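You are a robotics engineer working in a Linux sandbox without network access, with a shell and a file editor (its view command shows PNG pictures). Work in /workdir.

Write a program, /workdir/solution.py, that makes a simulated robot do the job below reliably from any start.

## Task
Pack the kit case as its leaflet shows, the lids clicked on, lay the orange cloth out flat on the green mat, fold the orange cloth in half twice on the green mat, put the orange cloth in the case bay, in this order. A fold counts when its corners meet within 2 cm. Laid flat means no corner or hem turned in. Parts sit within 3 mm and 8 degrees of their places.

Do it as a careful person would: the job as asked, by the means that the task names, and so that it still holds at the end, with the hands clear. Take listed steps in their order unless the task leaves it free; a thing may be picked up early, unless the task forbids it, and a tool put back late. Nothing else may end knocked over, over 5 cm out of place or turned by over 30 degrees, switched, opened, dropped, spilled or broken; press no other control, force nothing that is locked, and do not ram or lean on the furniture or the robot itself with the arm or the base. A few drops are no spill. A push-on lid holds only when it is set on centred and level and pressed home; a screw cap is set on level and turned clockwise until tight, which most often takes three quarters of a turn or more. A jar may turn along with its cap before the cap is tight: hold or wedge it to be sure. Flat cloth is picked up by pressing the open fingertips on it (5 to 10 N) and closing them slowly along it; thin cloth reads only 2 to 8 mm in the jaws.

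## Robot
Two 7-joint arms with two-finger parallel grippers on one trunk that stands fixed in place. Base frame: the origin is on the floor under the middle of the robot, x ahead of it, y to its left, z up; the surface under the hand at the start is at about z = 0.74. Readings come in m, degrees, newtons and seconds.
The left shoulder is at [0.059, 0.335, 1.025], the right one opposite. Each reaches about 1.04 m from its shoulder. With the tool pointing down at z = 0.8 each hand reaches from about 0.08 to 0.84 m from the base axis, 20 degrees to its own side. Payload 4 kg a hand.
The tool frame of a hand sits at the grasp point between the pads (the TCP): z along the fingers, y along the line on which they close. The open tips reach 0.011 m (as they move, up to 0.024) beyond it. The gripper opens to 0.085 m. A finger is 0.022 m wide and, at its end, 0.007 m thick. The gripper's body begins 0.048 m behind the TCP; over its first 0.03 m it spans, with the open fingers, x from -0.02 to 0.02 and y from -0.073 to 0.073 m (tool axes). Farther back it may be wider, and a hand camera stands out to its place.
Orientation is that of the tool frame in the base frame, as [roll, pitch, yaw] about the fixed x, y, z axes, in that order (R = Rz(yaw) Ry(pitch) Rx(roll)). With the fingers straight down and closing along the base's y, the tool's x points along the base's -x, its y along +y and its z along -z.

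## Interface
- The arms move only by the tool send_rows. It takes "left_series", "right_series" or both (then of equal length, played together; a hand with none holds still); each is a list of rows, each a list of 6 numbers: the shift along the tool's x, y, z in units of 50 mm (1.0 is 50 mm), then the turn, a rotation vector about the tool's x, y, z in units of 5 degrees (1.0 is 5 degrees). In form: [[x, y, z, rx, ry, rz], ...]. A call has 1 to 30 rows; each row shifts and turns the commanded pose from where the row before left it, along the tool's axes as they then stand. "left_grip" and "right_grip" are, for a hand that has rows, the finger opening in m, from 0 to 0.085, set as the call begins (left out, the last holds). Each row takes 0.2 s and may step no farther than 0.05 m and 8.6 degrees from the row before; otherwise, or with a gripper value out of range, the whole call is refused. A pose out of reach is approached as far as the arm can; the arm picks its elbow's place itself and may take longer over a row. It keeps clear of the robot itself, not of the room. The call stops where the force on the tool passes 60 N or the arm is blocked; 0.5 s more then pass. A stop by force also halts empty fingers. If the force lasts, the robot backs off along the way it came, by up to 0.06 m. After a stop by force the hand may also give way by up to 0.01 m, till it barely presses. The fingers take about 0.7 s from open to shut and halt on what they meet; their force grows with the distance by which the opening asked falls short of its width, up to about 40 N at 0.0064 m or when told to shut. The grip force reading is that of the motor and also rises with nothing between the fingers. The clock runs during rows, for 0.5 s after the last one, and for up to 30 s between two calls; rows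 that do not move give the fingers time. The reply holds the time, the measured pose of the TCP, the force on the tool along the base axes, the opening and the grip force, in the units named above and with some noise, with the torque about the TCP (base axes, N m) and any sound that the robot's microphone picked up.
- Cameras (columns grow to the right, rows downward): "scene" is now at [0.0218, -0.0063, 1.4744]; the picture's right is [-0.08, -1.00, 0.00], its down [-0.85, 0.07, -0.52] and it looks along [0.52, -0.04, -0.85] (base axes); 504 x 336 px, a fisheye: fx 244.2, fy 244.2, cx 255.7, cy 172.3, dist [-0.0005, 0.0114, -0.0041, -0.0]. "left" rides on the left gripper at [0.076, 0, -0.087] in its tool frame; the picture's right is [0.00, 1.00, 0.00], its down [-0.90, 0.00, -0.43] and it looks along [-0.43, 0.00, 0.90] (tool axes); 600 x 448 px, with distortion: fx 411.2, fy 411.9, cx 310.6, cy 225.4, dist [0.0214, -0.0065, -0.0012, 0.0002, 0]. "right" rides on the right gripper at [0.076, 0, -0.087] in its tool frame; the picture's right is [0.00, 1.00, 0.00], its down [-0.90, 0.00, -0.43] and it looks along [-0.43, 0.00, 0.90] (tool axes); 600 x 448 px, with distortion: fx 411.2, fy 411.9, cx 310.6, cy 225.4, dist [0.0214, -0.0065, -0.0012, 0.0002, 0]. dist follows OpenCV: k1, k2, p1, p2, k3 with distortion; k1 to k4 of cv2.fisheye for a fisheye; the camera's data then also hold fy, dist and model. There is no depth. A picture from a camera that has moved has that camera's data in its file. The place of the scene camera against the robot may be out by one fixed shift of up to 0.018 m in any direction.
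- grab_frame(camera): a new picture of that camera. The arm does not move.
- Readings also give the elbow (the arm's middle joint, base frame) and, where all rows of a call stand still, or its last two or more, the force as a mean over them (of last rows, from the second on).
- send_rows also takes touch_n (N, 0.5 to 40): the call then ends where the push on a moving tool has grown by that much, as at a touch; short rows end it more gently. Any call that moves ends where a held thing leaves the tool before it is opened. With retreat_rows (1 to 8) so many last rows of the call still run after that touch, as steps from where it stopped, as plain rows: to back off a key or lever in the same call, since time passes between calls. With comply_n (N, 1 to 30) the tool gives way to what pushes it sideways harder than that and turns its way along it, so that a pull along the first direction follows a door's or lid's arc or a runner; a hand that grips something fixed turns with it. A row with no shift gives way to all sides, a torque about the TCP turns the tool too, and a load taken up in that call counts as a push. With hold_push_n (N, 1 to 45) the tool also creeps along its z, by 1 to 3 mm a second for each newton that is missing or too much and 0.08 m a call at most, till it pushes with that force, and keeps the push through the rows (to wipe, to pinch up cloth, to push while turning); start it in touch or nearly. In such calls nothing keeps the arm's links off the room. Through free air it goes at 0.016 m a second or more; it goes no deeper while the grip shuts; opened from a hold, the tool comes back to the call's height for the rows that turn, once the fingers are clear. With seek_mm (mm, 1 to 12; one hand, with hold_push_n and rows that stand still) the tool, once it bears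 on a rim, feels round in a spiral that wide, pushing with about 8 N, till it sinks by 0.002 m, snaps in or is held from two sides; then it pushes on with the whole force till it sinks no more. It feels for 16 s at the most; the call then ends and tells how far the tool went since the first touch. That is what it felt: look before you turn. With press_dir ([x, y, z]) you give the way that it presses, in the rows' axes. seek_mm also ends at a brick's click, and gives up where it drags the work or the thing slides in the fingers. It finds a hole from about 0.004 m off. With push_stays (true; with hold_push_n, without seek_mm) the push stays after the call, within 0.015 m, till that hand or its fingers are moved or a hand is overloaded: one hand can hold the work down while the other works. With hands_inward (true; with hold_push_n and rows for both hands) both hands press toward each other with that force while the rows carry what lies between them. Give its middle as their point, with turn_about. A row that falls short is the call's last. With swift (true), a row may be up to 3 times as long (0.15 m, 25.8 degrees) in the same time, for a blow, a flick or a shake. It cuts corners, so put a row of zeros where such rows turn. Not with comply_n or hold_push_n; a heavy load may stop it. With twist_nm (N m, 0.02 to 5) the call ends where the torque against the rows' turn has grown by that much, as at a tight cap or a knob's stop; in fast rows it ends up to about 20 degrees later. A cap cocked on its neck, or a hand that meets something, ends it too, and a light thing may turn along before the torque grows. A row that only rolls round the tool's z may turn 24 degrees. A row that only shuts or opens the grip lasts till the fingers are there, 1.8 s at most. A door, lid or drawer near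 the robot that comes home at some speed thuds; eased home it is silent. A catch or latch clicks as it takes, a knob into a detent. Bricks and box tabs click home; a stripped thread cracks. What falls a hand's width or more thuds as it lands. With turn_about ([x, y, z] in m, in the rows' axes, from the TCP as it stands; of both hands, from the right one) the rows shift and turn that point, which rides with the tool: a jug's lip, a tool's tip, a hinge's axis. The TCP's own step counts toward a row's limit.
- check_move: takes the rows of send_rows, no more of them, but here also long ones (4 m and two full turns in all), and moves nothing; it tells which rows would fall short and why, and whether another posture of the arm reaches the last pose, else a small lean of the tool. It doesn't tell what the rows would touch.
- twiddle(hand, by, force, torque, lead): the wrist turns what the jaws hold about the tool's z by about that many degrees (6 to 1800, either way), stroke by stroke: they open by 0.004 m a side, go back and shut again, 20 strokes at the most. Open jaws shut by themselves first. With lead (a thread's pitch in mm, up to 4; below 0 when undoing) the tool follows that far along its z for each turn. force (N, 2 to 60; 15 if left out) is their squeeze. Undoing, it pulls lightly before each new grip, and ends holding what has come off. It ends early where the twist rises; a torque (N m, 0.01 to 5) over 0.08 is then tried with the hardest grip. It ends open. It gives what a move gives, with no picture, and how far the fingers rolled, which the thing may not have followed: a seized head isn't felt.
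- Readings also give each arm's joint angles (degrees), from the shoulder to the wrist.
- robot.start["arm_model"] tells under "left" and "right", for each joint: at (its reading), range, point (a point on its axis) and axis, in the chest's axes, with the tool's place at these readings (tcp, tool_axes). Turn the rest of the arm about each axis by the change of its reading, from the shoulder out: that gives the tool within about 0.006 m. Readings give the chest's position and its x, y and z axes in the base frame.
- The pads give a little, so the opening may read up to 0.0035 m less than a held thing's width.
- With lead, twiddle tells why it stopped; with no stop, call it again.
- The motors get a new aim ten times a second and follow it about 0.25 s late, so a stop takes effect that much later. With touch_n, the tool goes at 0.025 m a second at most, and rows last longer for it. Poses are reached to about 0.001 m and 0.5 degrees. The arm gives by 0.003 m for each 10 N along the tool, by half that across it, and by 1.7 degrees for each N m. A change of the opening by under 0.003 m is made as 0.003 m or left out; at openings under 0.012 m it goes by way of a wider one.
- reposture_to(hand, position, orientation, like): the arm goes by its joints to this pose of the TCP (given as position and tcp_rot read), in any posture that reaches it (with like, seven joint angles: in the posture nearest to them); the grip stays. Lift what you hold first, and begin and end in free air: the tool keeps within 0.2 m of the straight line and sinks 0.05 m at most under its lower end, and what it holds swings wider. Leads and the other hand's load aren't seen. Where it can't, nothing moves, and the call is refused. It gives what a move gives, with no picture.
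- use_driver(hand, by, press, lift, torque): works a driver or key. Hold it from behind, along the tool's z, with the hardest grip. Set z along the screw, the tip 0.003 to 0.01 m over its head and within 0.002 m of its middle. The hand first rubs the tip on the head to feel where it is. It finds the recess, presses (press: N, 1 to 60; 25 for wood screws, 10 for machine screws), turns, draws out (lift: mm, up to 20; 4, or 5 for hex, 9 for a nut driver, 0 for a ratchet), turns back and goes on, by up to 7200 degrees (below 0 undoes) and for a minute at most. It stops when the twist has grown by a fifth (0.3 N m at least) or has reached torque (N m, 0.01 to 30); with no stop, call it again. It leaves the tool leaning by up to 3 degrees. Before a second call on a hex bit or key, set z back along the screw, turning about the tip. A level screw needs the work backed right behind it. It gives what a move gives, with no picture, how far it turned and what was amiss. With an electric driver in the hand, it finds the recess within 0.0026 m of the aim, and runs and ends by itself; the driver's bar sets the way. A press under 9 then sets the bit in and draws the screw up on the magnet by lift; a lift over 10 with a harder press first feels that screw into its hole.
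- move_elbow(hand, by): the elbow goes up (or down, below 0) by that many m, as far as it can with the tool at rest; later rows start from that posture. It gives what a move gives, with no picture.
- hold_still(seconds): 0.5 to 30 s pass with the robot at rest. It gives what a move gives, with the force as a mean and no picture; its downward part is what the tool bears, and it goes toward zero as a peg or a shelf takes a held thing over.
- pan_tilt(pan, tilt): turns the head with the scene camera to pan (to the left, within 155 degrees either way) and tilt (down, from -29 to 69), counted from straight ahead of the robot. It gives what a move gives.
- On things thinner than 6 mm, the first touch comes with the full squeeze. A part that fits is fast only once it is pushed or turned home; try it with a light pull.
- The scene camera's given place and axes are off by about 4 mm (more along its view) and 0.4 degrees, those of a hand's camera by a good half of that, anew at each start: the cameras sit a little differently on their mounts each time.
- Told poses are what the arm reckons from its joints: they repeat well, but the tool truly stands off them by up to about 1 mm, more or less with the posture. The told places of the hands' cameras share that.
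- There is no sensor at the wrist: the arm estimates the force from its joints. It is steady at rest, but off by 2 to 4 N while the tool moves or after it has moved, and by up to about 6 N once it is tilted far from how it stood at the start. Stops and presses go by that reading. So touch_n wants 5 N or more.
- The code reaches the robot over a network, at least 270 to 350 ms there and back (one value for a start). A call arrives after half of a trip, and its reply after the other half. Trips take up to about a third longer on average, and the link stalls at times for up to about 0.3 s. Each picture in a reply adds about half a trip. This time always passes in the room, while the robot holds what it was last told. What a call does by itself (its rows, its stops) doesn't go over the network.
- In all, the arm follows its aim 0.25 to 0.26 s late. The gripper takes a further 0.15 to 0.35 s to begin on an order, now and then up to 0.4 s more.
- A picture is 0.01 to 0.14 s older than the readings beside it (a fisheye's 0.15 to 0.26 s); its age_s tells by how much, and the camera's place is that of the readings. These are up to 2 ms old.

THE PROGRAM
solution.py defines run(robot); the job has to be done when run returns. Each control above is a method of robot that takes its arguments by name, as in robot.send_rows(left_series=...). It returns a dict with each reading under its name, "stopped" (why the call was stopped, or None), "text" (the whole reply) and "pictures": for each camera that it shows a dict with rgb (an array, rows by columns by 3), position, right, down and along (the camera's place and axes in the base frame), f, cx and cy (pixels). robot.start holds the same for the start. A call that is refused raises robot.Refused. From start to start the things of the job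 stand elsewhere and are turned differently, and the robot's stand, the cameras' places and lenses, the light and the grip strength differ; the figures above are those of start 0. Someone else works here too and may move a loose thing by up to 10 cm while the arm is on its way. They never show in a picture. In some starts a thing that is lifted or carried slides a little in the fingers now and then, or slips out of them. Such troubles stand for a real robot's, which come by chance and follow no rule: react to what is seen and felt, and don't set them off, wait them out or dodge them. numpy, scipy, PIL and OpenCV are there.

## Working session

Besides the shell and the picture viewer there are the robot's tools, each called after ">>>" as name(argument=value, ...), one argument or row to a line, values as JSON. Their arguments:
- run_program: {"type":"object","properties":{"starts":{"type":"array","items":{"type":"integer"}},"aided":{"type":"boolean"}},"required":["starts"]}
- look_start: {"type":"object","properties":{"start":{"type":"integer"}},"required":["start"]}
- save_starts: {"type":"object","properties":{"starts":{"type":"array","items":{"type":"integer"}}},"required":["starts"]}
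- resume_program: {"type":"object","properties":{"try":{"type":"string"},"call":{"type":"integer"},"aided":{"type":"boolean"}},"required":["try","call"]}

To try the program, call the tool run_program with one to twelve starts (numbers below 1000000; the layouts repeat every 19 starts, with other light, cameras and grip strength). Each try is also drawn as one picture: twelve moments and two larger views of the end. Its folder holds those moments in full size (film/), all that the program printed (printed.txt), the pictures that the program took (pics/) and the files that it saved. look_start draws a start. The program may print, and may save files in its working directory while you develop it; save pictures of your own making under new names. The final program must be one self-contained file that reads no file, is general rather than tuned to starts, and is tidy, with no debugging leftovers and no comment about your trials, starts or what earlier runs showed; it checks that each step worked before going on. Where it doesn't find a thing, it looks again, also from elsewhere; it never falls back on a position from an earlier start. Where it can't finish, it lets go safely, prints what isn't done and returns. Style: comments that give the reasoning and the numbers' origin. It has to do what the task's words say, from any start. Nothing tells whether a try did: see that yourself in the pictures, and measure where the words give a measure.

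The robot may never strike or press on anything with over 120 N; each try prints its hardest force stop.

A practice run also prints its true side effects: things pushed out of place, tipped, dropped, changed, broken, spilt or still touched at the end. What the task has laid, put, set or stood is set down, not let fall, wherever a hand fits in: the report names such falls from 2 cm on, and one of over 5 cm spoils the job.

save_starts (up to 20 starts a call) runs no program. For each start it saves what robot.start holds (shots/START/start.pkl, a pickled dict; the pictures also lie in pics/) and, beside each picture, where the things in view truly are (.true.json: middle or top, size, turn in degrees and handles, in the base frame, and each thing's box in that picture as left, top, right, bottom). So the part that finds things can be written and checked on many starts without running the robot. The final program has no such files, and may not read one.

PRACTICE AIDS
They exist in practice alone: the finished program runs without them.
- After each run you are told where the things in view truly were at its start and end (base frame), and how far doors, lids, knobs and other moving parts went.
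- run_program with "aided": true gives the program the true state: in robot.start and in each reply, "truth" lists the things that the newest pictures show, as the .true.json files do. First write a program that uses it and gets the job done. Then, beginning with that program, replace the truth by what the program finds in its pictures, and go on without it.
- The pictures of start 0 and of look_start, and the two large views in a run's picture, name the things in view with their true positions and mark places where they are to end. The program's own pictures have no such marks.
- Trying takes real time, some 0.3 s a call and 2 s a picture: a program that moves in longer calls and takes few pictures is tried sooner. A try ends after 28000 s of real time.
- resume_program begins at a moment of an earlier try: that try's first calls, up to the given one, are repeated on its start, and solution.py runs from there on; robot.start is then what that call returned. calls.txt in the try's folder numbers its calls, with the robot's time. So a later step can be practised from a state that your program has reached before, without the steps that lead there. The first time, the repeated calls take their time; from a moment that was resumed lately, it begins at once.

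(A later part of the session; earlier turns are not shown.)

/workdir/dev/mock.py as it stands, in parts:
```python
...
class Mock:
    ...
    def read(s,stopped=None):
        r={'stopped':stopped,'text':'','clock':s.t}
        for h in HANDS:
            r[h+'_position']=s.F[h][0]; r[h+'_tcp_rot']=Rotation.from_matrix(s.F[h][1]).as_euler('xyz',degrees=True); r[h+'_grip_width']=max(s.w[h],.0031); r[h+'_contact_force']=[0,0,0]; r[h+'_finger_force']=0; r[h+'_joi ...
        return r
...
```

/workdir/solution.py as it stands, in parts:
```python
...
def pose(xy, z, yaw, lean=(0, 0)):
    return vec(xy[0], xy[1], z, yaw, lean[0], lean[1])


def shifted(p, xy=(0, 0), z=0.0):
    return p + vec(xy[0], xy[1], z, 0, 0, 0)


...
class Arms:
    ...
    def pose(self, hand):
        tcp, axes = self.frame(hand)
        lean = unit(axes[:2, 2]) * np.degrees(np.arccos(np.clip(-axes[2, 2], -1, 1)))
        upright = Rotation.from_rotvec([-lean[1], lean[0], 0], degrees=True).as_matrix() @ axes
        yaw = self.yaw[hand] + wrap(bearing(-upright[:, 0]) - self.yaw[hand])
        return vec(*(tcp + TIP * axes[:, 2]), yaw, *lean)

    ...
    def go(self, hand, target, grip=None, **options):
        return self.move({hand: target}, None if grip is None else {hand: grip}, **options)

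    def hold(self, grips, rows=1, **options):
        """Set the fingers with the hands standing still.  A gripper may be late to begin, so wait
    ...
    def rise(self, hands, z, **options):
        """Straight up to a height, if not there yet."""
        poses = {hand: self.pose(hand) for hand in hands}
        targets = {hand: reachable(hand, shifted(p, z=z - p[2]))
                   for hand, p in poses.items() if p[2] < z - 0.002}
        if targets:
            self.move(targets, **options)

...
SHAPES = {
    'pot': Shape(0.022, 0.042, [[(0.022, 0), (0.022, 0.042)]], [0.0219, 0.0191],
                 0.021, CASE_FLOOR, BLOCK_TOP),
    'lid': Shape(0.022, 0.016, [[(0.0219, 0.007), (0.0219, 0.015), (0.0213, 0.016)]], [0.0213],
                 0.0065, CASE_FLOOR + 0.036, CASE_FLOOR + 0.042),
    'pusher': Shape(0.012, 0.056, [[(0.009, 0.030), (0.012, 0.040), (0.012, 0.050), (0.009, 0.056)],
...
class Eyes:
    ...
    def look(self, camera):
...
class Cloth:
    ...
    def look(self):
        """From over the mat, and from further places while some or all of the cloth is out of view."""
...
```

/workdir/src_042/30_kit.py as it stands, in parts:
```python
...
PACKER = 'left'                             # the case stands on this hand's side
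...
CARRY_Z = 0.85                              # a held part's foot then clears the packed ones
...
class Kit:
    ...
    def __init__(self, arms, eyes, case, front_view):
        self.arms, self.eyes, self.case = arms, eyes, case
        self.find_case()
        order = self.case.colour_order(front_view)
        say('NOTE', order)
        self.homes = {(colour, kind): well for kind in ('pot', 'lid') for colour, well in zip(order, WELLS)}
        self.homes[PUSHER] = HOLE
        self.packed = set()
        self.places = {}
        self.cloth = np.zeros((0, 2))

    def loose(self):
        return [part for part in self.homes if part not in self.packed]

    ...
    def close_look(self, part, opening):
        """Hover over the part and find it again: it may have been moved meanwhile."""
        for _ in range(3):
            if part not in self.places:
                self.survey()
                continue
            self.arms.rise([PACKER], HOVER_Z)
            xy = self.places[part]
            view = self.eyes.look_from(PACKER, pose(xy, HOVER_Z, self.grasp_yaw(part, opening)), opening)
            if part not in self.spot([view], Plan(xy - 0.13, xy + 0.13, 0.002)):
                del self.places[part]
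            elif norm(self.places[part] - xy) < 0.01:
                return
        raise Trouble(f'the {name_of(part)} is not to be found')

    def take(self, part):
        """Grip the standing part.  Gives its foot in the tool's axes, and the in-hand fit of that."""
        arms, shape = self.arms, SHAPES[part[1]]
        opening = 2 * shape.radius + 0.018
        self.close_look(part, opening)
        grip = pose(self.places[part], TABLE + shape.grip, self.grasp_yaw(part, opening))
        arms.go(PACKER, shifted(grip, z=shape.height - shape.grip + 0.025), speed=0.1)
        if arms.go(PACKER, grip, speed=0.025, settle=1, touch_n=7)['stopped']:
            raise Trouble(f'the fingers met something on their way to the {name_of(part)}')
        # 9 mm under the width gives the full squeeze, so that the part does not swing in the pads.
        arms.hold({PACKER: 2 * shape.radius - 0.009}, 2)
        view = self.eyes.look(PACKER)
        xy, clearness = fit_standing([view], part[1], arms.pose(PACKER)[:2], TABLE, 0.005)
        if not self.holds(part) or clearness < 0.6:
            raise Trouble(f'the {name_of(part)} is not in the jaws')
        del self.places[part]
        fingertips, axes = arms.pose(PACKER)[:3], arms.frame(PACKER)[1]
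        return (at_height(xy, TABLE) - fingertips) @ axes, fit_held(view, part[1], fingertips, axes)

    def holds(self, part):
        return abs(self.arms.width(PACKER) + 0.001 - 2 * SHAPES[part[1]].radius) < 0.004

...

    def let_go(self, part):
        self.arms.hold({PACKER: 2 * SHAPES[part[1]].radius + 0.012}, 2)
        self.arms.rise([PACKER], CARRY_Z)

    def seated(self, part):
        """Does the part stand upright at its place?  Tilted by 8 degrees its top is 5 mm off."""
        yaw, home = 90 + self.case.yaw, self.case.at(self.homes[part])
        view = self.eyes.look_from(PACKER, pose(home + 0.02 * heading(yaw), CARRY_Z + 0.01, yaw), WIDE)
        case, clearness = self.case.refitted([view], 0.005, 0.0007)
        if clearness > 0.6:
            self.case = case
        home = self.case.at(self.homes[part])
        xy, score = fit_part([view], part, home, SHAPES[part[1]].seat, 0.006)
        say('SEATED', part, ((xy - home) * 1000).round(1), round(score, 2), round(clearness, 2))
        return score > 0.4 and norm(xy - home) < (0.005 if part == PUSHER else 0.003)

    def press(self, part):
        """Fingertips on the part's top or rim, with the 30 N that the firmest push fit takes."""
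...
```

```bash
cd /workdir; python - <<'E'
p='src/30_kit.py'; s=open(p).read()
s=s.replace('''        self.cloth = np.zeros((0, 2))

''','''        self.cloth = np.zeros((0, 2))
        self.taken_at = None

''',1)
s=s.replace('''        del self.places[part]
        fingertips, axes''','''        del self.places[part]
        self.taken_at = grip
        fingertips, axes''')
s=s.replace('''    def let_go(self, part):
        self.arms.hold({PACKER: 2 * SHAPES[part[1]].radius + 0.012}, 2)
        self.arms.rise([PACKER], CARRY_Z)
''','''    def let_go(self, part):
        self.taken_at = None
        self.arms.hold({PACKER: 2 * SHAPES[part[1]].radius + 0.012}, 2)
        self.arms.rise([PACKER], CARRY_Z)

    def put_back(self, part):
        """After trouble: a part that is still in the jaws is set down where it stood."""
        arms = self.arms
        if self.taken_at is not None and self.holds(part):
            arms.rise([PACKER], CARRY_Z)
            arms.go(PACKER, pose(self.taken_at[:2], CARRY_Z, self.taken_at[3]))
            arms.go(PACKER, shifted(self.taken_at, z=0.025), speed=0.1)
            arms.go(PACKER, self.taken_at, speed=0.025, touch_n=7)
        self.taken_at = None
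        arms.hold({PACKER: 2 * SHAPES[part[1]].radius + 0.018}, 2)
        arms.rise([PACKER], CARRY_Z)
''')
s=s.replace('''                    self.eyes.look(PACKER)
                    self.arms.hold({PACKER: 0.06}, 2)
                    self.arms.rise([PACKER], CARRY_Z)
''','''                    self.put_back(part)
''')
open(p,'w').write(s)
E
cat src/*.py dev/hook.py > solution.py && python -c "
import ast;ast.parse(open('solution.py').read());print('ok')"; python -m pyflakes solution.py 2>&1 | head; grep -n -B12 -A3 "held thing left" runs/033_start43/log.txt | cut -c1-200 | head -40; grep -E "TRUTH dark" runs/033_start43/log.txt
```

```text
ok
python3.13: No module named pyflakes
192-134 l 0.6559 0.2323 0.8596 90 0 0 F -1.1 -1.8 0.3 w 0.0851 0.1 q -12 58 -55 62 45 79 54 t 267.1 414  
193-135 pic left 164_left
194-SEATED ('blue', 'lid') [0.1 1.7] 0.73 0.79
195-136 l 0.4783 0.3449 0.8403 90 -0 -0 F 0.2 -3.2 -0.5 w 0.0423 0.0 q -40 44 -62 105 45 59 49 t 270.2 419  
196-137 pic left 166_left
197-138 l 0.4796 0.3468 0.8205 90 0 -0 F -2.4 -1.4 2.9 w 0.0423 0.0 q -40 46 -60 107 48 56 48 t 271.9 422  
198-139 l 0.4778 0.3473 0.7725 90 -0 0 F 0.0 -0.2 0.8 w 0.0423 0.1 q -36 49 -54 109 53 51 44 t 275.0 425 {'touch_n': 7} 
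199-140 l 0.4780 0.3473 0.7728 90 -0 0 F 0.0 -0.3 0.7 w 0.0241 22.6 q -36 49 -54 109 53 51 44 t 277.3 429  
200-141 pic left 171_left
201-TRUTH dark pusher [0.478, 0.346, 0.845] tilt 1 yaw 2.0
202-142 l 0.4785 0.3467 0.8503 90 -0 0 F -1.6 -0.8 0.5 w 0.0241 22.5 q -41 43 -63 104 44 60 50 t 279.4 433  
203-TRUTH dark pusher [0.517, 0.21, 0.77] tilt 168 yaw -105.0
204:143 l 0.6127 0.2267 0.8501 90 -0 0 F -0.6 -0.1 0.6 w 0.0129 0.3 q -15 55 -56 74 45 73 48 t 281.3 436  ['stopped in row 5 (left hand): the held thing left the tool; the commanded pose is now the me
205:TROUBLE stopped in row 5 (left hand): the held thing left the tool; the commanded pose is now the measured one
206-TRUTH dark pusher [0.521, 0.217, 0.769] tilt 176 yaw -105.0
207-144 pic left 174_left
208-TRUTH dark pusher [0.52, 0.216, 0.768] tilt 180 yaw -105.0
TRUTH dark pusher [0.479, 0.346, 0.768] tilt 0 yaw 2.0
TRUTH dark pusher [0.478, 0.346, 0.845] tilt 1 yaw 2.0
TRUTH dark pusher [0.517, 0.21, 0.77] tilt 168 yaw -105.0
TRUTH dark pusher [0.521, 0.217, 0.769] tilt 176 yaw -105.0
TRUTH dark pusher [0.52, 0.216, 0.768] tilt 180 yaw -105.0
```

>>> run_program(
  starts=[78,81,82,83,84,85,86,87,89,91,93,94],
  aided=true,
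)

```text
start 78: the program crashed; ended at 725 s after 353 calls; force stops 0; side effects: none; picture: runs/047_start78/film.png
truly, at the start (base frame, m): red parts pot middle [0.444, 0.209, 0.761], turned -134.0 degrees; yellow parts pot middle [0.456, 0.368, 0.761], turned -91.0 degrees; blue parts pot middle [0.384, 0.01, 0.761], turned 107.0 degrees; dark pusher middle [0.403, 0.077, 0.768], turned 118.0 degrees; red pot lid middle [0.472, 0.296, 0.748], turned -23.0 degrees; yellow pot lid middle [0.366, 0.248, 0.748], turned 4.0 degrees; blue pot lid middle [0.388, 0.324, 0.748], turned -151.0 degrees; orange cloth middle [0.619, -0.134, 0.761], its own corners [[0.522, -0.13, 0.741], [0.595, -0.234, 0.742], [0.745, -0.178, 0.741], [0.64, -0.03, 0.741]], 31% lying open; green mat top [0.585, -0.115, 0.74], turned -90.0 degrees; case bay top [0.671, 0.25, 0.746], turned -90.0 degrees; kit case middle [0.645, 0.25, 0.755], turned -90.0 degrees; black lock pack middle [0.545, 0.52, 0.748], turned -86.0 degrees; red lock pack middle [0.655, 0.52, 0.748], turned -93.0 degrees
truly, at the end (base frame, m): red parts pot middle [0.557, 0.333, 0.767], turned -143.0 degrees; yellow parts pot middle [0.557, 0.274, 0.767], turned 120.0 degrees; blue parts pot middle [0.557, 0.214, 0.767], turned 106.0 degrees; dark pusher middle [0.557, 0.158, 0.774], turned 118.0 degrees; red pot lid middle [0.557, 0.333, 0.79], turned -83.0 degrees; yellow pot lid middle [0.557, 0.274, 0.79], turned 8.0 degrees; blue pot lid middle [0.557, 0.214, 0.79], turned -151.0 degrees; orange cloth middle [0.518, -0.063, 0.742], its own corners [[0.668, -0.101, 0.741], [0.423, -0.176, 0.741], [0.411, -0.177, 0.748], [0.659, -0.119, 0.742]], 53% lying open; green mat top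 [0.585, -0.115, 0.74], turned -90.0 degrees; case bay top [0.671, 0.25, 0.746], turned -90.0 degrees; black lock pack middle [0.545, 0.52, 0.748], turned -86.0 degrees; kit case middle [0.645, 0.25, 0.755], turned -90.0 degrees; red lock pack middle [0.655, 0.52, 0.748], turned -93.0 degrees; brown mailer right inner wall middle [0.605, 0.621, 0.741], turned to 0.0 degrees (shut 90.0, open 0.0); brown mailer right front ear middle [0.518, 0.7, 0.741], turned to -0.0 degrees (shut 90.0, open 0.0)
truly, parts that move: brown mailer right inner wall turns from 90 (shut) to 0 (open) degrees: 0 at the start, 0 to 0 on the way, 0 at the end; brown mailer right front ear turns from 90 (shut) to 0 (open) degrees: -0 at the start, -0 to -0 on the way, -0 at the end; brown mailer right outer wall turns from 90 (shut) to 0 (open) degrees: -0 at the start, -0 to -0 on the way, -0 at the end
dev stop

start 81: the program ran to its end; ended at 684 s after 323 calls; force stops 0; side effects: none; picture: runs/047_start81/film.png
truly, at the start (base frame, m): red parts pot middle [0.583, 0.152, 0.761], turned -104.0 degrees; yellow parts pot middle [0.534, 0.376, 0.761], turned -85.0 degrees; blue parts pot middle [0.524, 0.077, 0.761], turned -17.0 degrees; dark pusher middle [0.479, 0.346, 0.768], turned 2.0 degrees; red pot lid middle [0.492, 0.286, 0.748], turned -84.0 degrees; yellow pot lid middle [0.511, 0.184, 0.748], turned -67.0 degrees; blue pot lid middle [0.573, 0.295, 0.748], turned 71.0 degrees; orange cloth middle [0.77, -0.131, 0.759], its own corners [[0.653, -0.098, 0.761], [0.715, -0.223, 0.741], [0.755, -0.194, 0.741], [0.842, -0.071, 0.741]], 27% lying open; green mat top [0.685, -0.115, 0.74], turned -90.0 degrees; case bay top [0.771, 0.25,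 0.746], turned -90.0 degrees; kit case middle [0.745, 0.25, 0.755], turned -90.0 degrees; black lock pack middle [0.645, 0.52, 0.748], turned -86.0 degrees
truly, at the end (base frame, m): red parts pot middle [0.657, 0.334, 0.767], turned 177.0 degrees; yellow parts pot middle [0.657, 0.274, 0.767], turned -64.0 degrees; blue parts pot middle [0.657, 0.214, 0.767], turned -16.0 degrees; dark pusher middle [0.657, 0.159, 0.774], turned 2.0 degrees; red pot lid middle [0.657, 0.334, 0.79], turned -134.0 degrees; yellow pot lid middle [0.657, 0.274, 0.79], turned -62.0 degrees; blue pot lid middle [0.657, 0.214, 0.79], turned 2.0 degrees; orange cloth middle [0.775, 0.256, 0.75], its own corners [[0.71, 0.182, 0.765], [0.71, 0.178, 0.761], [0.726, 0.163, 0.747], [0.72, 0.174, 0.765]], 27% lying open; green mat top [0.685, -0.115, 0.74], turned -90.0 degrees; case bay top [0.771, 0.25, 0.746], turned -90.0 degrees; black lock pack middle [0.645, 0.52, 0.748], turned -86.0 degrees
truly, parts that move: brown mailer right inner wall turns from 90 (shut) to 0 (open) degrees: 0 at the start, 0 to 0 on the way, 0 at the end; brown mailer right outer wall turns from 90 (shut) to 0 (open) degrees: -0 at the start, -0 to -0 on the way, -0 at the end; brown mailer right front ear turns from 90 (shut) to 0 (open) degrees: -0 at the start, -0 to -0 on the way, -0 at the end
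The kit is packed and the folded cloth lies in the bay.

start 82: the program ran to its end; ended at 653 s after 313 calls; force stops 0; side effects: none; picture: runs/047_start82/film.png
truly, at the start (base frame, m): red parts pot middle [0.398, 0.006, 0.761], turned -145.0 degrees; yellow parts pot middle [0.391, 0.237, 0.761], turned 176.0 degrees; blue parts pot middle [0.344, 0.091, 0.761], turned 164.0 degrees; dark pusher middle [0.392, 0.162, 0.768], turned -1.0 degrees; red pot lid middle [0.389, -0.186, 0.748], turned -10.0 degrees; yellow pot lid middle [0.321, 0.017, 0.748], turned 40.0 degrees; blue pot lid middle [0.491, -0.167, 0.748], turned -27.0 degrees; orange cloth middle [0.637, -0.227, 0.763], its own corners [[0.562, -0.205, 0.741], [0.634, -0.327, 0.742], [0.649, -0.297, 0.746], [0.637, -0.131, 0.741]], 23% lying open; green mat top [0.535, -0.265, 0.74], turned -90.0 degrees; case bay top [0.621, 0.1, 0.746], turned -90.0 degrees; kit case middle [0.595, 0.1, 0.755], turned -90.0 degrees; black lock pack middle [0.495, 0.37, 0.748], turned -86.0 degrees; red lock pack middle [0.605, 0.37, 0.748], turned -93.0 degrees; blue lock pack middle [0.715, 0.37, 0.748], turned -88.0 degrees; clear case lid middle [0.65, -0.622, 0.751], turned -90.0 degrees; kit leaflet middle [0.91, 0.029, 0.873], turned -100.0 degrees
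truly, at the end (base frame, m): red parts pot middle [0.507, 0.184, 0.767], turned 175.0 degrees; yellow parts pot middle [0.506, 0.125, 0.767], turned 175.0 degrees; blue parts pot middle [0.507, 0.065, 0.767], turned 162.0 degrees; dark pusher middle [0.507, 0.009, 0.774], turned 0.0 degrees; red pot lid middle [0.507, 0.184, 0.79], turned -9.0 degrees; yellow pot lid middle [0.506, 0.125, 0.79], turned 41.0 degrees; blue pot lid middle [0.507, 0.065, 0.79], turned -28.0 degrees; orange cloth middle [0.622, 0.104, 0.75], its own corners [[0.551, 0.027, 0.752], [0.552, 0.028, 0.747], [0.569, 0.016, 0.747], [0.565, 0.019, 0.752]], 27% lying open; green mat top [0.535, -0.265, 0.74], turned -90.0 degrees; case bay top [0.621, 0.1, 0.746], turned -90.0 degrees; black lock pack middle [0.495, 0.37, 0.748], turned -86.0 degrees; brown mailer right front ear middle [0.468, 0.55, 0.741], turned to -0.0 degrees (shut 90.0, open 0.0); brown mailer right inner wall middle [0.555, 0.471, 0.741], turned to 0.0 degrees (shut 90.0, open 0.0); red lock pack middle [0.605, 0.37, 0.748], turned -93.0 degrees; brown mailer right outer wall middle [0.555, 0.54, 0.741], turned to -0.0 degrees (shut 90.0, open 0.0); brown mailer front wall middle [0.467, 0.66, 0.741], turned to 0.0 degrees (shut 90.0, open 0.0)
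truly, parts that move: brown mailer right front ear turns from 90 (shut) to 0 (open) degrees: -0 at the start, -0 to -0 on the way, -0 at the end; brown mailer right inner wall turns from 90 (shut) to 0 (open) degrees: 0 at the start, 0 to 0 on the way, 0 at the end; brown mailer right wall top turns from 90 (shut) to 0 (open) degrees: 0 at the start, 0 to 0 on the way, 0 at the end; brown mailer right outer wall turns from 90 (shut) to 0 (open) degrees: -0 at the start, -0 to -0 on the way, -0 at the end; brown mailer front wall turns from 90 (shut) to 0 (open) degrees: 0 at the start, 0 to 0 on the way, 0 at the end
The kit is packed and the folded cloth lies in the bay.

start 83: the program ran to its end; ended at 871 s after 419 calls; force stops 0; side effects: none; picture: runs/047_start83/film.png
truly, at the start (base frame, m): red parts pot middle [0.465, 0.121, 0.761], turned -80.0 degrees; yellow parts pot middle [0.455, 0.289, 0.761], turned -125.0 degrees; blue parts pot middle [0.508, -0.063, 0.761], turned -37.0 degrees; dark pusher middle [0.405, 0.104, 0.768], turned 95.0 degrees; red pot lid middle [0.374, 0.274, 0.748], turned -32.0 degrees; yellow pot lid middle [0.416, 0.197, 0.748], turned 93.0 degrees; blue pot lid middle [0.478, 0.204, 0.748], turned -177.0 degrees; orange cloth middle [0.657, -0.124, 0.759], its own corners [[0.574, -0.089, 0.741], [0.614, -0.229, 0.741], [0.754, -0.197, 0.742], [0.699, -0.051, 0.742]], 29% lying open; green mat top [0.585, -0.165, 0.74], turned -90.0 degrees; case bay top [0.671, 0.2, 0.746], turned -90.0 degrees; kit case middle [0.645, 0.2, 0.755], turned -90.0 degrees; black lock pack middle [0.545, 0.47, 0.748], turned -86.0 degrees; red lock pack middle [0.655, 0.47, 0.748], turned -93.0 degrees
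truly, at the end (base frame, m): red parts pot middle [0.559, 0.285, 0.767], turned -130.0 degrees; yellow parts pot middle [0.558, 0.225, 0.767], turned -170.0 degrees; blue parts pot middle [0.558, 0.165, 0.767], turned -38.0 degrees; dark pusher middle [0.557, 0.109, 0.774], turned 96.0 degrees; red pot lid middle [0.559, 0.285, 0.79], turned -28.0 degrees; yellow pot lid middle [0.558, 0.225, 0.79], turned 24.0 degrees; blue pot lid middle [0.558, 0.165, 0.79], turned 114.0 degrees; orange cloth middle [0.675, 0.201, 0.75], its own corners [[0.619, 0.114, 0.747], [0.62, 0.122, 0.753], [0.618, 0.116, 0.752], [0.619, 0.115, 0.75]], 25% lying open; green mat top [0.585, -0.165, 0.74], turned -90.0 degrees; case bay top [0.672, 0.2, 0.746], turned -90.0 degrees; black lock pack middle [0.545, 0.47, 0.748], turned -86.0 degrees; red lock pack middle [0.655, 0.47, 0.748], turned -93.0 degrees; brown mailer right inner wall middle [0.605, 0.571, 0.741], turned to 0.0 degrees (shut 90.0, open 0.0); brown mailer right front ear middle [0.518, 0.65, 0.741], turned to -0.0 degrees (shut 90.0, open 0.0); kit case middle [0.646, 0.2, 0.755], turned -90.0 degrees; brown mailer right outer wall middle [0.605, 0.64, 0.741], turned to -0.0 degrees (shut 90.0, open 0.0)
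truly, parts that move: brown mailer right inner wall turns from 90 (shut) to 0 (open) degrees: 0 at the start, 0 to 0 on the way, 0 at the end; brown mailer right front ear turns from 90 (shut) to 0 (open) degrees: -0 at the start, -0 to -0 on the way, -0 at the end; brown mailer right outer wall turns from 90 (shut) to 0 (open) degrees: -0 at the start, -0 to -0 on the way, -0 at the end
The kit is packed and the folded cloth lies in the bay.

start 84: the program crashed; ended at 890 s after 413 calls; force stops 0; side effects: none; picture: runs/047_start84/film.png
truly, at the start (base frame, m): red parts pot middle [0.55, 0.191, 0.761], turned 74.0 degrees; yellow parts pot middle [0.62, 0.412, 0.761], turned -90.0 degrees; blue parts pot middle [0.57, 0.268, 0.761], turned -81.0 degrees; dark pusher middle [0.541, 0.055, 0.768], turned -33.0 degrees; red pot lid middle [0.48, 0.248, 0.748], turned -89.0 degrees; yellow pot lid middle [0.563, -0.034, 0.748], turned 91.0 degrees; blue pot lid middle [0.516, 0.36, 0.748], turned -11.0 degrees; orange cloth middle [0.766, -0.138, 0.759], its own corners [[0.676, -0.127, 0.742], [0.764, -0.216, 0.741], [0.766, -0.216, 0.747], [0.796, -0.054, 0.751]], 25% lying open; green mat top [0.685, -0.115, 0.74], turned -90.0 degrees; case bay top [0.771, 0.25, 0.746], turned -90.0 degrees; kit case middle [0.745, 0.25, 0.755], turned -90.0 degrees; black lock pack middle [0.645, 0.52, 0.748], turned -86.0 degrees
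truly, at the end (base frame, m): red parts pot middle [0.657, 0.334, 0.767], turned 45.0 degrees; yellow parts pot middle [0.657, 0.275, 0.767], turned -89.0 degrees; blue parts pot middle [0.657, 0.215, 0.767], turned -140.0 degrees; dark pusher middle [0.657, 0.158, 0.774], turned -33.0 degrees; red pot lid middle [0.657, 0.334, 0.79], turned -90.0 degrees; yellow pot lid middle [0.657, 0.275, 0.79], turned 91.0 degrees; blue pot lid middle [0.657, 0.215, 0.79], turned -10.0 degrees; orange cloth middle [0.589, -0.041, 0.747], its own corners [[0.477, -0.044, 0.747], [0.479, -0.045, 0.741], [0.557, -0.147, 0.742], [0.542, -0.135, 0.742]], 31% lying open; green mat top [0.685, -0.115, 0.74], turned -90.0 degrees; case bay top [0.771, 0.25, 0.746], turned -90.0 degrees; black lock pack middle [0.645, 0.52, 0.748], turned -86.0 degrees
truly, parts that move: brown mailer right inner wall turns from 90 (shut) to 0 (open) degrees: 0 at the start, 0 to 0 on the way, 0 at the end; brown mailer right outer wall turns from 90 (shut) to 0 (open) degrees: -0 at the start, -0 to -0 on the way, -0 at the end; brown mailer right front ear turns from 90 (shut) to 0 (open) degrees: -0 at the start, -0 to -0 on the way, -0 at the end
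dev stop

start 85: the program crashed; ended at 749 s after 354 calls; force stops 0; side effects: none; picture: runs/047_start85/film.png
truly, at the start (base frame, m): red parts pot middle [0.413, 0.098, 0.761], turned -98.0 degrees; yellow parts pot middle [0.339, 0.2, 0.761], turned 125.0 degrees; blue parts pot middle [0.572, -0.046, 0.761], turned 42.0 degrees; dark pusher middle [0.468, -0.042, 0.768], turned 107.0 degrees; red pot lid middle [0.342, 0.062, 0.748], turned -172.0 degrees; yellow pot lid middle [0.421, 0.212, 0.748], turned 139.0 degrees; blue pot lid middle [0.415, 0.291, 0.748], turned -113.0 degrees; orange cloth middle [0.639, -0.254, 0.761], its own corners [[0.557, -0.24, 0.741], [0.626, -0.361, 0.742], [0.76, -0.28, 0.741], [0.638, -0.151, 0.742]], 28% lying open; green mat top [0.535, -0.215, 0.74], turned -90.0 degrees; case bay top [0.621, 0.15, 0.746], turned -90.0 degrees; kit case middle [0.595, 0.15, 0.755], turned -90.0 degrees; black lock pack middle [0.495, 0.42, 0.748], turned -86.0 degrees; red lock pack middle [0.605, 0.42, 0.748], turned -93.0 degrees; blue lock pack middle [0.715, 0.42, 0.748], turned -88.0 degrees; brown mailer right inner wall middle [0.555, 0.521, 0.741], turned to 0.0 degrees (shut 90.0, open 0.0); kit leaflet middle [0.94, 0.075, 0.873], turned -92.0 degrees
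truly, at the end (base frame, m): red parts pot middle [0.507, 0.234, 0.767], turned -167.0 degrees; yellow parts pot middle [0.506, 0.173, 0.767], turned 77.0 degrees; blue parts pot middle [0.507, 0.114, 0.767], turned 42.0 degrees; dark pusher middle [0.507, 0.058, 0.774], turned 107.0 degrees; red pot lid middle [0.507, 0.234, 0.79], turned -172.0 degrees; yellow pot lid middle [0.506, 0.173, 0.79], turned 145.0 degrees; blue pot lid middle [0.507, 0.114, 0.79], turned -123.0 degrees; orange cloth middle [0.445, -0.139, 0.746], its own corners [[0.349, -0.164, 0.741], [0.345, -0.144, 0.746], [0.399, -0.244, 0.741], [0.389, -0.244, 0.742]], 31% lying open; green mat top [0.535, -0.215, 0.74], turned -90.0 degrees; case bay top [0.621, 0.15, 0.746], turned -90.0 degrees; black lock pack middle [0.495, 0.42, 0.748], turned -86.0 degrees; brown mailer right inner wall middle [0.555, 0.521, 0.741], turned to 0.0 degrees (shut 90.0, open 0.0); red lock pack middle [0.605, 0.42, 0.748], turned -93.0 degrees; brown mailer right front ear middle [0.468, 0.6, 0.741], turned to -0.0 degrees (shut 90.0, open 0.0); brown mailer right outer wall middle [0.555, 0.59, 0.741], turned to -0.0 degrees (shut 90.0, open 0.0); kit case middle [0.595, 0.15, 0.755], turned -90.0 degrees
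truly, parts that move: brown mailer right inner wall turns from 90 (shut) to 0 (open) degrees: 0 at the start, 0 to 0 on the way, 0 at the end; brown mailer right front ear turns from 90 (shut) to 0 (open) degrees: -0 at the start, -0 to -0 on the way, -0 at the end; brown mailer right wall top turns from 90 (shut) to 0 (open) degrees: 0 at the start, 0 to 0 on the way, 0 at the end; brown mailer right outer wall turns from 90 (shut) to 0 (open) degrees: -0 at the start, -0 to -0 on the way, -0 at the end
dev stop

start 86: the program crashed; ended at 851 s after 396 calls; force stops 0; side effects: none; picture: runs/047_start86/film.png
truly, at the start (base frame, m): red parts pot middle [0.501, 0.344, 0.761], turned 167.0 degrees; yellow parts pot middle [0.581, 0.328, 0.761], turned -54.0 degrees; blue parts pot middle [0.531, 0.121, 0.761], turned 151.0 degrees; dark pusher middle [0.574, 0.45, 0.768], turned 124.0 degrees; red pot lid middle [0.501, 0.418, 0.748], turned 157.0 degrees; yellow pot lid middle [0.497, 0.251, 0.748], turned 17.0 degrees; blue pot lid middle [0.651, 0.46, 0.748], turned -105.0 degrees; orange cloth middle [0.694, -0.091, 0.763], its own corners [[0.611, -0.086, 0.741], [0.68, -0.179, 0.742], [0.699, -0.135, 0.758], [0.721, 0.024, 0.741]], 24% lying open; green mat top [0.685, -0.065, 0.74], turned -90.0 degrees; case bay top [0.771, 0.3, 0.746], turned -90.0 degrees; kit case middle [0.745, 0.3, 0.755], turned -90.0 degrees; black lock pack middle [0.645, 0.57, 0.748], turned -86.0 degrees; red lock pack middle [0.755, 0.57, 0.748], turned -93.0 degrees
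truly, at the end (base frame, m): red parts pot middle [0.656, 0.384, 0.767], turned 135.0 degrees; yellow parts pot middle [0.656, 0.323, 0.767], turned -131.0 degrees; blue parts pot middle [0.656, 0.263, 0.767], turned 152.0 degrees; dark pusher middle [0.657, 0.208, 0.774], turned 117.0 degrees; red pot lid middle [0.656, 0.384, 0.79], turned 169.0 degrees; yellow pot lid middle [0.656, 0.323, 0.79], turned 20.0 degrees; blue pot lid middle [0.656, 0.263, 0.79], turned -82.0 degrees; orange cloth middle [0.753, 0.328, 0.757], its own corners [[0.672, 0.35, 0.808], [0.668, 0.344, 0.793], [0.704, 0.221, 0.747], [0.701, 0.241, 0.76]], 29% lying open; green mat top [0.685, -0.065, 0.74], turned -90.0 degrees; case bay top [0.771, 0.3, 0.746], turned -90.0 degrees; kit case middle [0.745, 0.3, 0.755], turned -90.0 degrees; red lock pack middle [0.755, 0.57, 0.748], turned -93.0 degrees; black lock pack middle [0.645, 0.57, 0.748], turned -86.0 degrees
truly, parts that move: brown mailer right inner wall turns from 90 (shut) to 0 (open) degrees: 0 at the start, 0 to 0 on the way, 0 at the end; brown mailer right front ear turns from 90 (shut) to 0 (open) degrees: -0 at the start, -0 to -0 on the way, -0 at the end
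dev stop

start 87: the program crashed; ended at 687 s after 320 calls; force stops 0; side effects: none; picture: runs/047_start87/film.png
truly, at the start (base frame, m): red parts pot middle [0.528, 0.214, 0.761], turned 57.0 degrees; yellow parts pot middle [0.546, 0.348, 0.761], turned -93.0 degrees; blue parts pot middle [0.58, 0.284, 0.761], turned -90.0 degrees; dark pusher middle [0.566, 0.15, 0.768], turned 63.0 degrees; red pot lid middle [0.47, 0.31, 0.748], turned -169.0 degrees; yellow pot lid middle [0.526, 0.034, 0.748], turned 76.0 degrees; blue pot lid middle [0.473, 0.395, 0.748], turned -108.0 degrees; orange cloth middle [0.778, -0.089, 0.761], its own corners [[0.681, -0.073, 0.759], [0.744, -0.186, 0.742], [0.75, -0.146, 0.745], [0.816, 0.002, 0.741]], 22% lying open; green mat top [0.685, -0.115, 0.74], turned -90.0 degrees; case bay top [0.771, 0.25, 0.746], turned -90.0 degrees; kit case middle [0.745, 0.25, 0.755], turned -90.0 degrees; black lock pack middle [0.645, 0.52, 0.748], turned -86.0 degrees
truly, at the end (base frame, m): red parts pot middle [0.657, 0.335, 0.767], turned 59.0 degrees; yellow parts pot middle [0.657, 0.275, 0.767], turned -160.0 degrees; blue parts pot middle [0.657, 0.215, 0.767], turned -168.0 degrees; dark pusher middle [0.657, 0.159, 0.774], turned 12.0 degrees; red pot lid middle [0.657, 0.335, 0.79], turned -170.0 degrees; yellow pot lid middle [0.657, 0.275, 0.79], turned 75.0 degrees; blue pot lid middle [0.657, 0.215, 0.79], turned -108.0 degrees; orange cloth middle [0.583, -0.039, 0.747], its own corners [[0.469, -0.039, 0.741], [0.481, -0.069, 0.741], [0.562, -0.15, 0.741], [0.544, -0.144, 0.741]], 33% lying open; green mat top [0.685, -0.115, 0.74], turned -90.0 degrees; case bay top [0.771, 0.25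, 0.746], turned -90.0 degrees; black lock pack middle [0.645, 0.52, 0.748], turned -86.0 degrees
truly, parts that move: brown mailer right inner wall turns from 90 (shut) to 0 (open) degrees: 0 at the start, 0 to 0 on the way, 0 at the end; brown mailer right outer wall turns from 90 (shut) to 0 (open) degrees: -0 at the start, -0 to -0 on the way, -0 at the end; brown mailer right front ear turns from 90 (shut) to 0 (open) degrees: -0 at the start, -0 to -0 on the way, -0 at the end
dev stop

start 89: the program crashed; ended at 798 s after 393 calls; force stops 1, the hardest at 61 N; side effects: hk cloth is still touched; picture: runs/047_start89/film.png
truly, at the start (base frame, m): red parts pot middle [0.445, 0.154, 0.761], turned 53.0 degrees; yellow parts pot middle [0.406, 0.244, 0.761], turned -89.0 degrees; blue parts pot middle [0.482, 0.238, 0.761], turned -89.0 degrees; dark pusher middle [0.48, 0.338, 0.768], turned -28.0 degrees; red pot lid middle [0.592, -0.058, 0.748], turned -176.0 degrees; yellow pot lid middle [0.353, 0.153, 0.748], turned 109.0 degrees; blue pot lid middle [0.387, 0.311, 0.748], turned -96.0 degrees; orange cloth middle [0.694, -0.17, 0.763], its own corners [[0.611, -0.155, 0.762], [0.691, -0.261, 0.741], [0.688, -0.256, 0.743], [0.726, -0.082, 0.741]], 22% lying open; green mat top [0.585, -0.165, 0.74], turned -90.0 degrees; case bay top [0.671, 0.2, 0.746], turned -90.0 degrees; kit case middle [0.645, 0.2, 0.755], turned -90.0 degrees; black lock pack middle [0.545, 0.47, 0.748], turned -86.0 degrees; red lock pack middle [0.655, 0.47, 0.748], turned -93.0 degrees
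truly, at the end (base frame, m): red parts pot middle [0.557, 0.283, 0.767], turned 19.0 degrees; yellow parts pot middle [0.557, 0.224, 0.767], turned -176.0 degrees; blue parts pot middle [0.557, 0.164, 0.767], turned -169.0 degrees; dark pusher middle [0.557, 0.108, 0.774], turned -48.0 degrees; red pot lid middle [0.557, 0.283, 0.79], turned -173.0 degrees; yellow pot lid middle [0.557, 0.224, 0.79], turned 110.0 degrees; blue pot lid middle [0.557, 0.164, 0.79], turned -96.0 degrees; orange cloth middle [0.567, -0.185, 0.754], its own corners [[0.445, -0.154, 0.803], [0.432, -0.194, 0.823], [0.702, -0.173, 0.758], [0.727, -0.248, 0.749]], 35% lying open; green mat top [0.585, -0.165, 0.74], turned -90.0 degrees; case bay top [0.671, 0.2, 0.746], turned -90.0 degrees; clear case lid middle [0.7, -0.522, 0.751], turned -90.0 degrees; kit case middle [0.645, 0.2, 0.755], turned -90.0 degrees
truly, parts that move: brown mailer right inner wall turns from 90 (shut) to 0 (open) degrees: 0 at the start, 0 to 0 on the way, 0 at the end; brown mailer right front ear turns from 90 (shut) to 0 (open) degrees: -0 at the start, -0 to -0 on the way, -0 at the end; brown mailer right outer wall turns from 90 (shut) to 0 (open) degrees: -0 at the start, -0 to -0 on the way, -0 at the end
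too many troubles

start 91: the program ran to its end; ended at 682 s after 336 calls; force stops 0; side effects: none; picture: runs/047_start91/film.png
truly, at the start (base frame, m): red parts pot middle [0.354, 0.171, 0.761], turned 17.0 degrees; yellow parts pot middle [0.351, 0.343, 0.761], turned -20.0 degrees; blue parts pot middle [0.521, 0.415, 0.761], turned -155.0 degrees; dark pusher middle [0.412, 0.146, 0.768], turned 171.0 degrees; red pot lid middle [0.445, -0.069, 0.748], turned -80.0 degrees; yellow pot lid middle [0.352, 0.253, 0.748], turned 125.0 degrees; blue pot lid middle [0.428, 0.223, 0.748], turned 177.0 degrees; orange cloth middle [0.626, -0.055, 0.76], its own corners [[0.524, -0.042, 0.741], [0.608, -0.167, 0.741], [0.754, -0.094, 0.741], [0.637, 0.029, 0.741]], 30% lying open; green mat top [0.535, -0.115, 0.74], turned -90.0 degrees; case bay top [0.621, 0.25, 0.746], turned -90.0 degrees; kit case middle [0.595, 0.25, 0.755], turned -90.0 degrees; black lock pack middle [0.495, 0.52, 0.748], turned -86.0 degrees; red lock pack middle [0.605, 0.52, 0.748], turned -93.0 degrees; blue lock pack middle [0.715, 0.52, 0.748], turned -88.0 degrees; brown mailer right inner wall middle [0.555, 0.621, 0.741], turned to 0.0 degrees (shut 90.0, open 0.0)
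truly, at the end (base frame, m): red parts pot middle [0.507, 0.334, 0.767], turned -49.0 degrees; yellow parts pot middle [0.507, 0.274, 0.767], turned -19.0 degrees; blue parts pot middle [0.507, 0.214, 0.767], turned -155.0 degrees; dark pusher middle [0.507, 0.158, 0.774], turned 142.0 degrees; red pot lid middle [0.507, 0.334, 0.79], turned -80.0 degrees; yellow pot lid middle [0.507, 0.274, 0.79], turned 105.0 degrees; blue pot lid middle [0.507, 0.214, 0.79], turned 131.0 degrees; orange cloth middle [0.618, 0.253, 0.752], its own corners [[0.55, 0.171, 0.749], [0.55, 0.175, 0.748], [0.553, 0.172, 0.747], [0.555, 0.195, 0.755]], 25% lying open; green mat top [0.535, -0.115, 0.74], turned -90.0 degrees; case bay top [0.621, 0.25, 0.746], turned -90.0 degrees; black lock pack middle [0.495, 0.52, 0.748], turned -86.0 degrees; red lock pack middle [0.605, 0.52, 0.748], turned -93.0 degrees; kit case middle [0.595, 0.25, 0.755], turned -90.0 degrees; clear case lid middle [0.65, -0.472, 0.751], turned -90.0 degrees; brown mailer right inner wall middle [0.555, 0.621, 0.741], turned to 0.0 degrees (shut 90.0, open 0.0); brown mailer right front ear middle [0.468, 0.7, 0.741], turned to -0.0 degrees (shut 90.0, open 0.0)
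truly, parts that move: brown mailer right inner wall turns from 90 (shut) to 0 (open) degrees: 0 at the start, 0 to 0 on the way, 0 at the end; brown mailer right front ear turns from 90 (shut) to 0 (open) degrees: -0 at the start, -0 to -0 on the way, -0 at the end; brown mailer right outer wall turns from 90 (shut) to 0 (open) degrees: -0 at the start, -0 to -0 on the way, -0 at the end
The kit is packed and the folded cloth lies in the bay.

start 93: the program ran to its end; ended at 940 s after 447 calls; force stops 0; side effects: none; picture: runs/047_start93/film.png
truly, at the start (base frame, m): red parts pot middle [0.361, -0.079, 0.761], turned -35.0 degrees; yellow parts pot middle [0.414, 0.17, 0.761], turned 81.0 degrees; blue parts pot middle [0.432, 0.284, 0.761], turned -16.0 degrees; dark pusher middle [0.419, 0.028, 0.768], turned -8.0 degrees; red pot lid middle [0.336, 0.14, 0.748], turned 53.0 degrees; yellow pot lid middle [0.319, 0.058, 0.748], turned -19.0 degrees; blue pot lid middle [0.333, 0.258, 0.748], turned -93.0 degrees; orange cloth middle [0.66, -0.253, 0.76], its own corners [[0.583, -0.219, 0.742], [0.59, -0.345, 0.742], [0.771, -0.31, 0.741], [0.68, -0.171, 0.742]], 27% lying open; green mat top [0.535, -0.215, 0.74], turned -90.0 degrees; case bay top [0.621, 0.15, 0.746], turned -90.0 degrees; kit case middle [0.595, 0.15, 0.755], turned -90.0 degrees; black lock pack middle [0.495, 0.42, 0.748], turned -86.0 degrees; red lock pack middle [0.605, 0.42, 0.748], turned -93.0 degrees; blue lock pack middle [0.715, 0.42, 0.748], turned -88.0 degrees; brown mailer right inner wall middle [0.555, 0.521, 0.741], turned to 0.0 degrees (shut 90.0, open 0.0)
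truly, at the end (base frame, m): red parts pot middle [0.507, 0.234, 0.767], turned -33.0 degrees; yellow parts pot middle [0.507, 0.175, 0.767], turned 21.0 degrees; blue parts pot middle [0.507, 0.114, 0.767], turned -48.0 degrees; dark pusher middle [0.506, 0.059, 0.774], turned -58.0 degrees; red pot lid middle [0.507, 0.234, 0.79], turned 53.0 degrees; yellow pot lid middle [0.507, 0.175, 0.79], turned -20.0 degrees; blue pot lid middle [0.507, 0.114, 0.79], turned -94.0 degrees; orange cloth middle [0.621, 0.152, 0.752], its own corners [[0.564, 0.071, 0.755], [0.566, 0.067, 0.747], [0.551, 0.076, 0.751], [0.551, 0.075, 0.753]], 26% lying open; green mat top [0.535, -0.215, 0.74], turned -90.0 degrees; case bay top [0.621, 0.15, 0.746], turned -90.0 degrees; black lock pack middle [0.495, 0.42, 0.748], turned -86.0 degrees; red lock pack middle [0.605, 0.42, 0.748], turned -93.0 degrees; brown mailer right inner wall middle [0.555, 0.521, 0.741], turned to 0.0 degrees (shut 90.0, open 0.0); brown mailer right front ear middle [0.468, 0.6, 0.741], turned to -0.0 degrees (shut 90.0, open 0.0); brown mailer right outer wall middle [0.555, 0.59, 0.741], turned to -0.0 degrees (shut 90.0, open 0.0); clear case lid middle [0.65, -0.572, 0.751], turned -90.0 degrees
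truly, parts that move: brown mailer right inner wall turns from 90 (shut) to 0 (open) degrees: 0 at the start, 0 to 0 on the way, 0 at the end; brown mailer right front ear turns from 90 (shut) to 0 (open) degrees: -0 at the start, -0 to -0 on the way, -0 at the end; brown mailer right wall top turns from 90 (shut) to 0 (open) degrees: 0 at the start, 0 to 0 on the way, 0 at the end; brown mailer right outer wall turns from 90 (shut) to 0 (open) degrees: -0 at the start, -0 to -0 on the way, -0 at the end
The kit is packed and the folded cloth lies in the bay.

start 94: the program ran to its end; ended at 251 s after 128 calls; force stops 0; side effects: none; picture: runs/047_start94/film.png
truly, at the start (base frame, m): red parts pot middle [0.516, -0.035, 0.761], turned -163.0 degrees; yellow parts pot middle [0.512, 0.302, 0.761], turned -14.0 degrees; blue parts pot middle [0.521, 0.224, 0.761], turned -80.0 degrees; dark pusher middle [0.457, 0.148, 0.768], turned 76.0 degrees; red pot lid middle [0.445, 0.215, 0.748], turned -92.0 degrees; yellow pot lid middle [0.516, 0.122, 0.748], turned 106.0 degrees; blue pot lid middle [0.44, 0.337, 0.748], turned -37.0 degrees; orange cloth middle [0.769, -0.159, 0.757], its own corners [[0.691, -0.123, 0.741], [0.713, -0.255, 0.741], [0.905, -0.222, 0.741], [0.819, -0.074, 0.741]], 35% lying open; green mat top [0.635, -0.165, 0.74], turned -90.0 degrees; case bay top [0.721, 0.2, 0.746], turned -90.0 degrees; kit case middle [0.695, 0.2, 0.755], turned -90.0 degrees; black lock pack middle [0.595, 0.47, 0.748], turned -86.0 degrees; red lock pack middle [0.705, 0.47, 0.748], turned -93.0 degrees; brown mailer right inner wall middle [0.655, 0.571, 0.741], turned to 0.0 degrees (shut 90.0, open 0.0); blue lock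 pack middle [0.815, 0.47, 0.748], turned -88.0 degrees; brown mailer right front ear middle [0.568, 0.65, 0.741], turned to -0.0 degrees (shut 90.0, open 0.0)
truly, at the end (base frame, m): red parts pot middle [0.607, 0.286, 0.767], turned -163.0 degrees; yellow parts pot middle [0.606, 0.226, 0.767], turned -65.0 degrees; blue parts pot middle [0.508, 0.344, 0.762], turned -150.0 degrees; dark pusher middle [0.457, 0.148, 0.768], turned 76.0 degrees; red pot lid middle [0.445, 0.215, 0.748], turned -92.0 degrees; yellow pot lid middle [0.516, 0.122, 0.748], turned 106.0 degrees; blue pot lid middle [0.44, 0.337, 0.748], turned -37.0 degrees; orange cloth middle [0.769, -0.159, 0.757], its own corners [[0.691, -0.123, 0.741], [0.713, -0.255, 0.741], [0.905, -0.222, 0.741], [0.819, -0.074, 0.741]], 35% lying open; green mat top [0.635, -0.165, 0.74], turned -90.0 degrees; case bay top [0.721, 0.201, 0.746], turned -90.0 degrees; black lock pack middle [0.595, 0.47, 0.748], turned -86.0 degrees; brown mailer right front ear middle [0.568, 0.65, 0.741], turned to -0.0 degrees (shut 90.0, open 0.0); red lock pack middle [0.705, 0.47, 0.748], turned -93.0 degrees; brown mailer right inner wall middle [0.655, 0.571, 0.741], turned to 0.0 degrees (shut 90.0, open 0.0); kit case middle [0.695, 0.201, 0.755], turned -90.0 degrees
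truly, parts that move: brown mailer right inner wall turns from 90 (shut) to 0 (open) degrees: 0 at the start, 0 to 0 on the way, 0 at the end; brown mailer right front ear turns from 90 (shut) to 0 (open) degrees: -0 at the start, -0 to -0 on the way, -0 at the end; brown mailer right outer wall turns from 90 (shut) to 0 (open) degrees: -0 at the start, -0 to -0 on the way, -0 at the end
Stopped because the blue pot could not be packed.  Not done: pack the kit; lay the cloth flat, fold it twice and put it in the bay.
```

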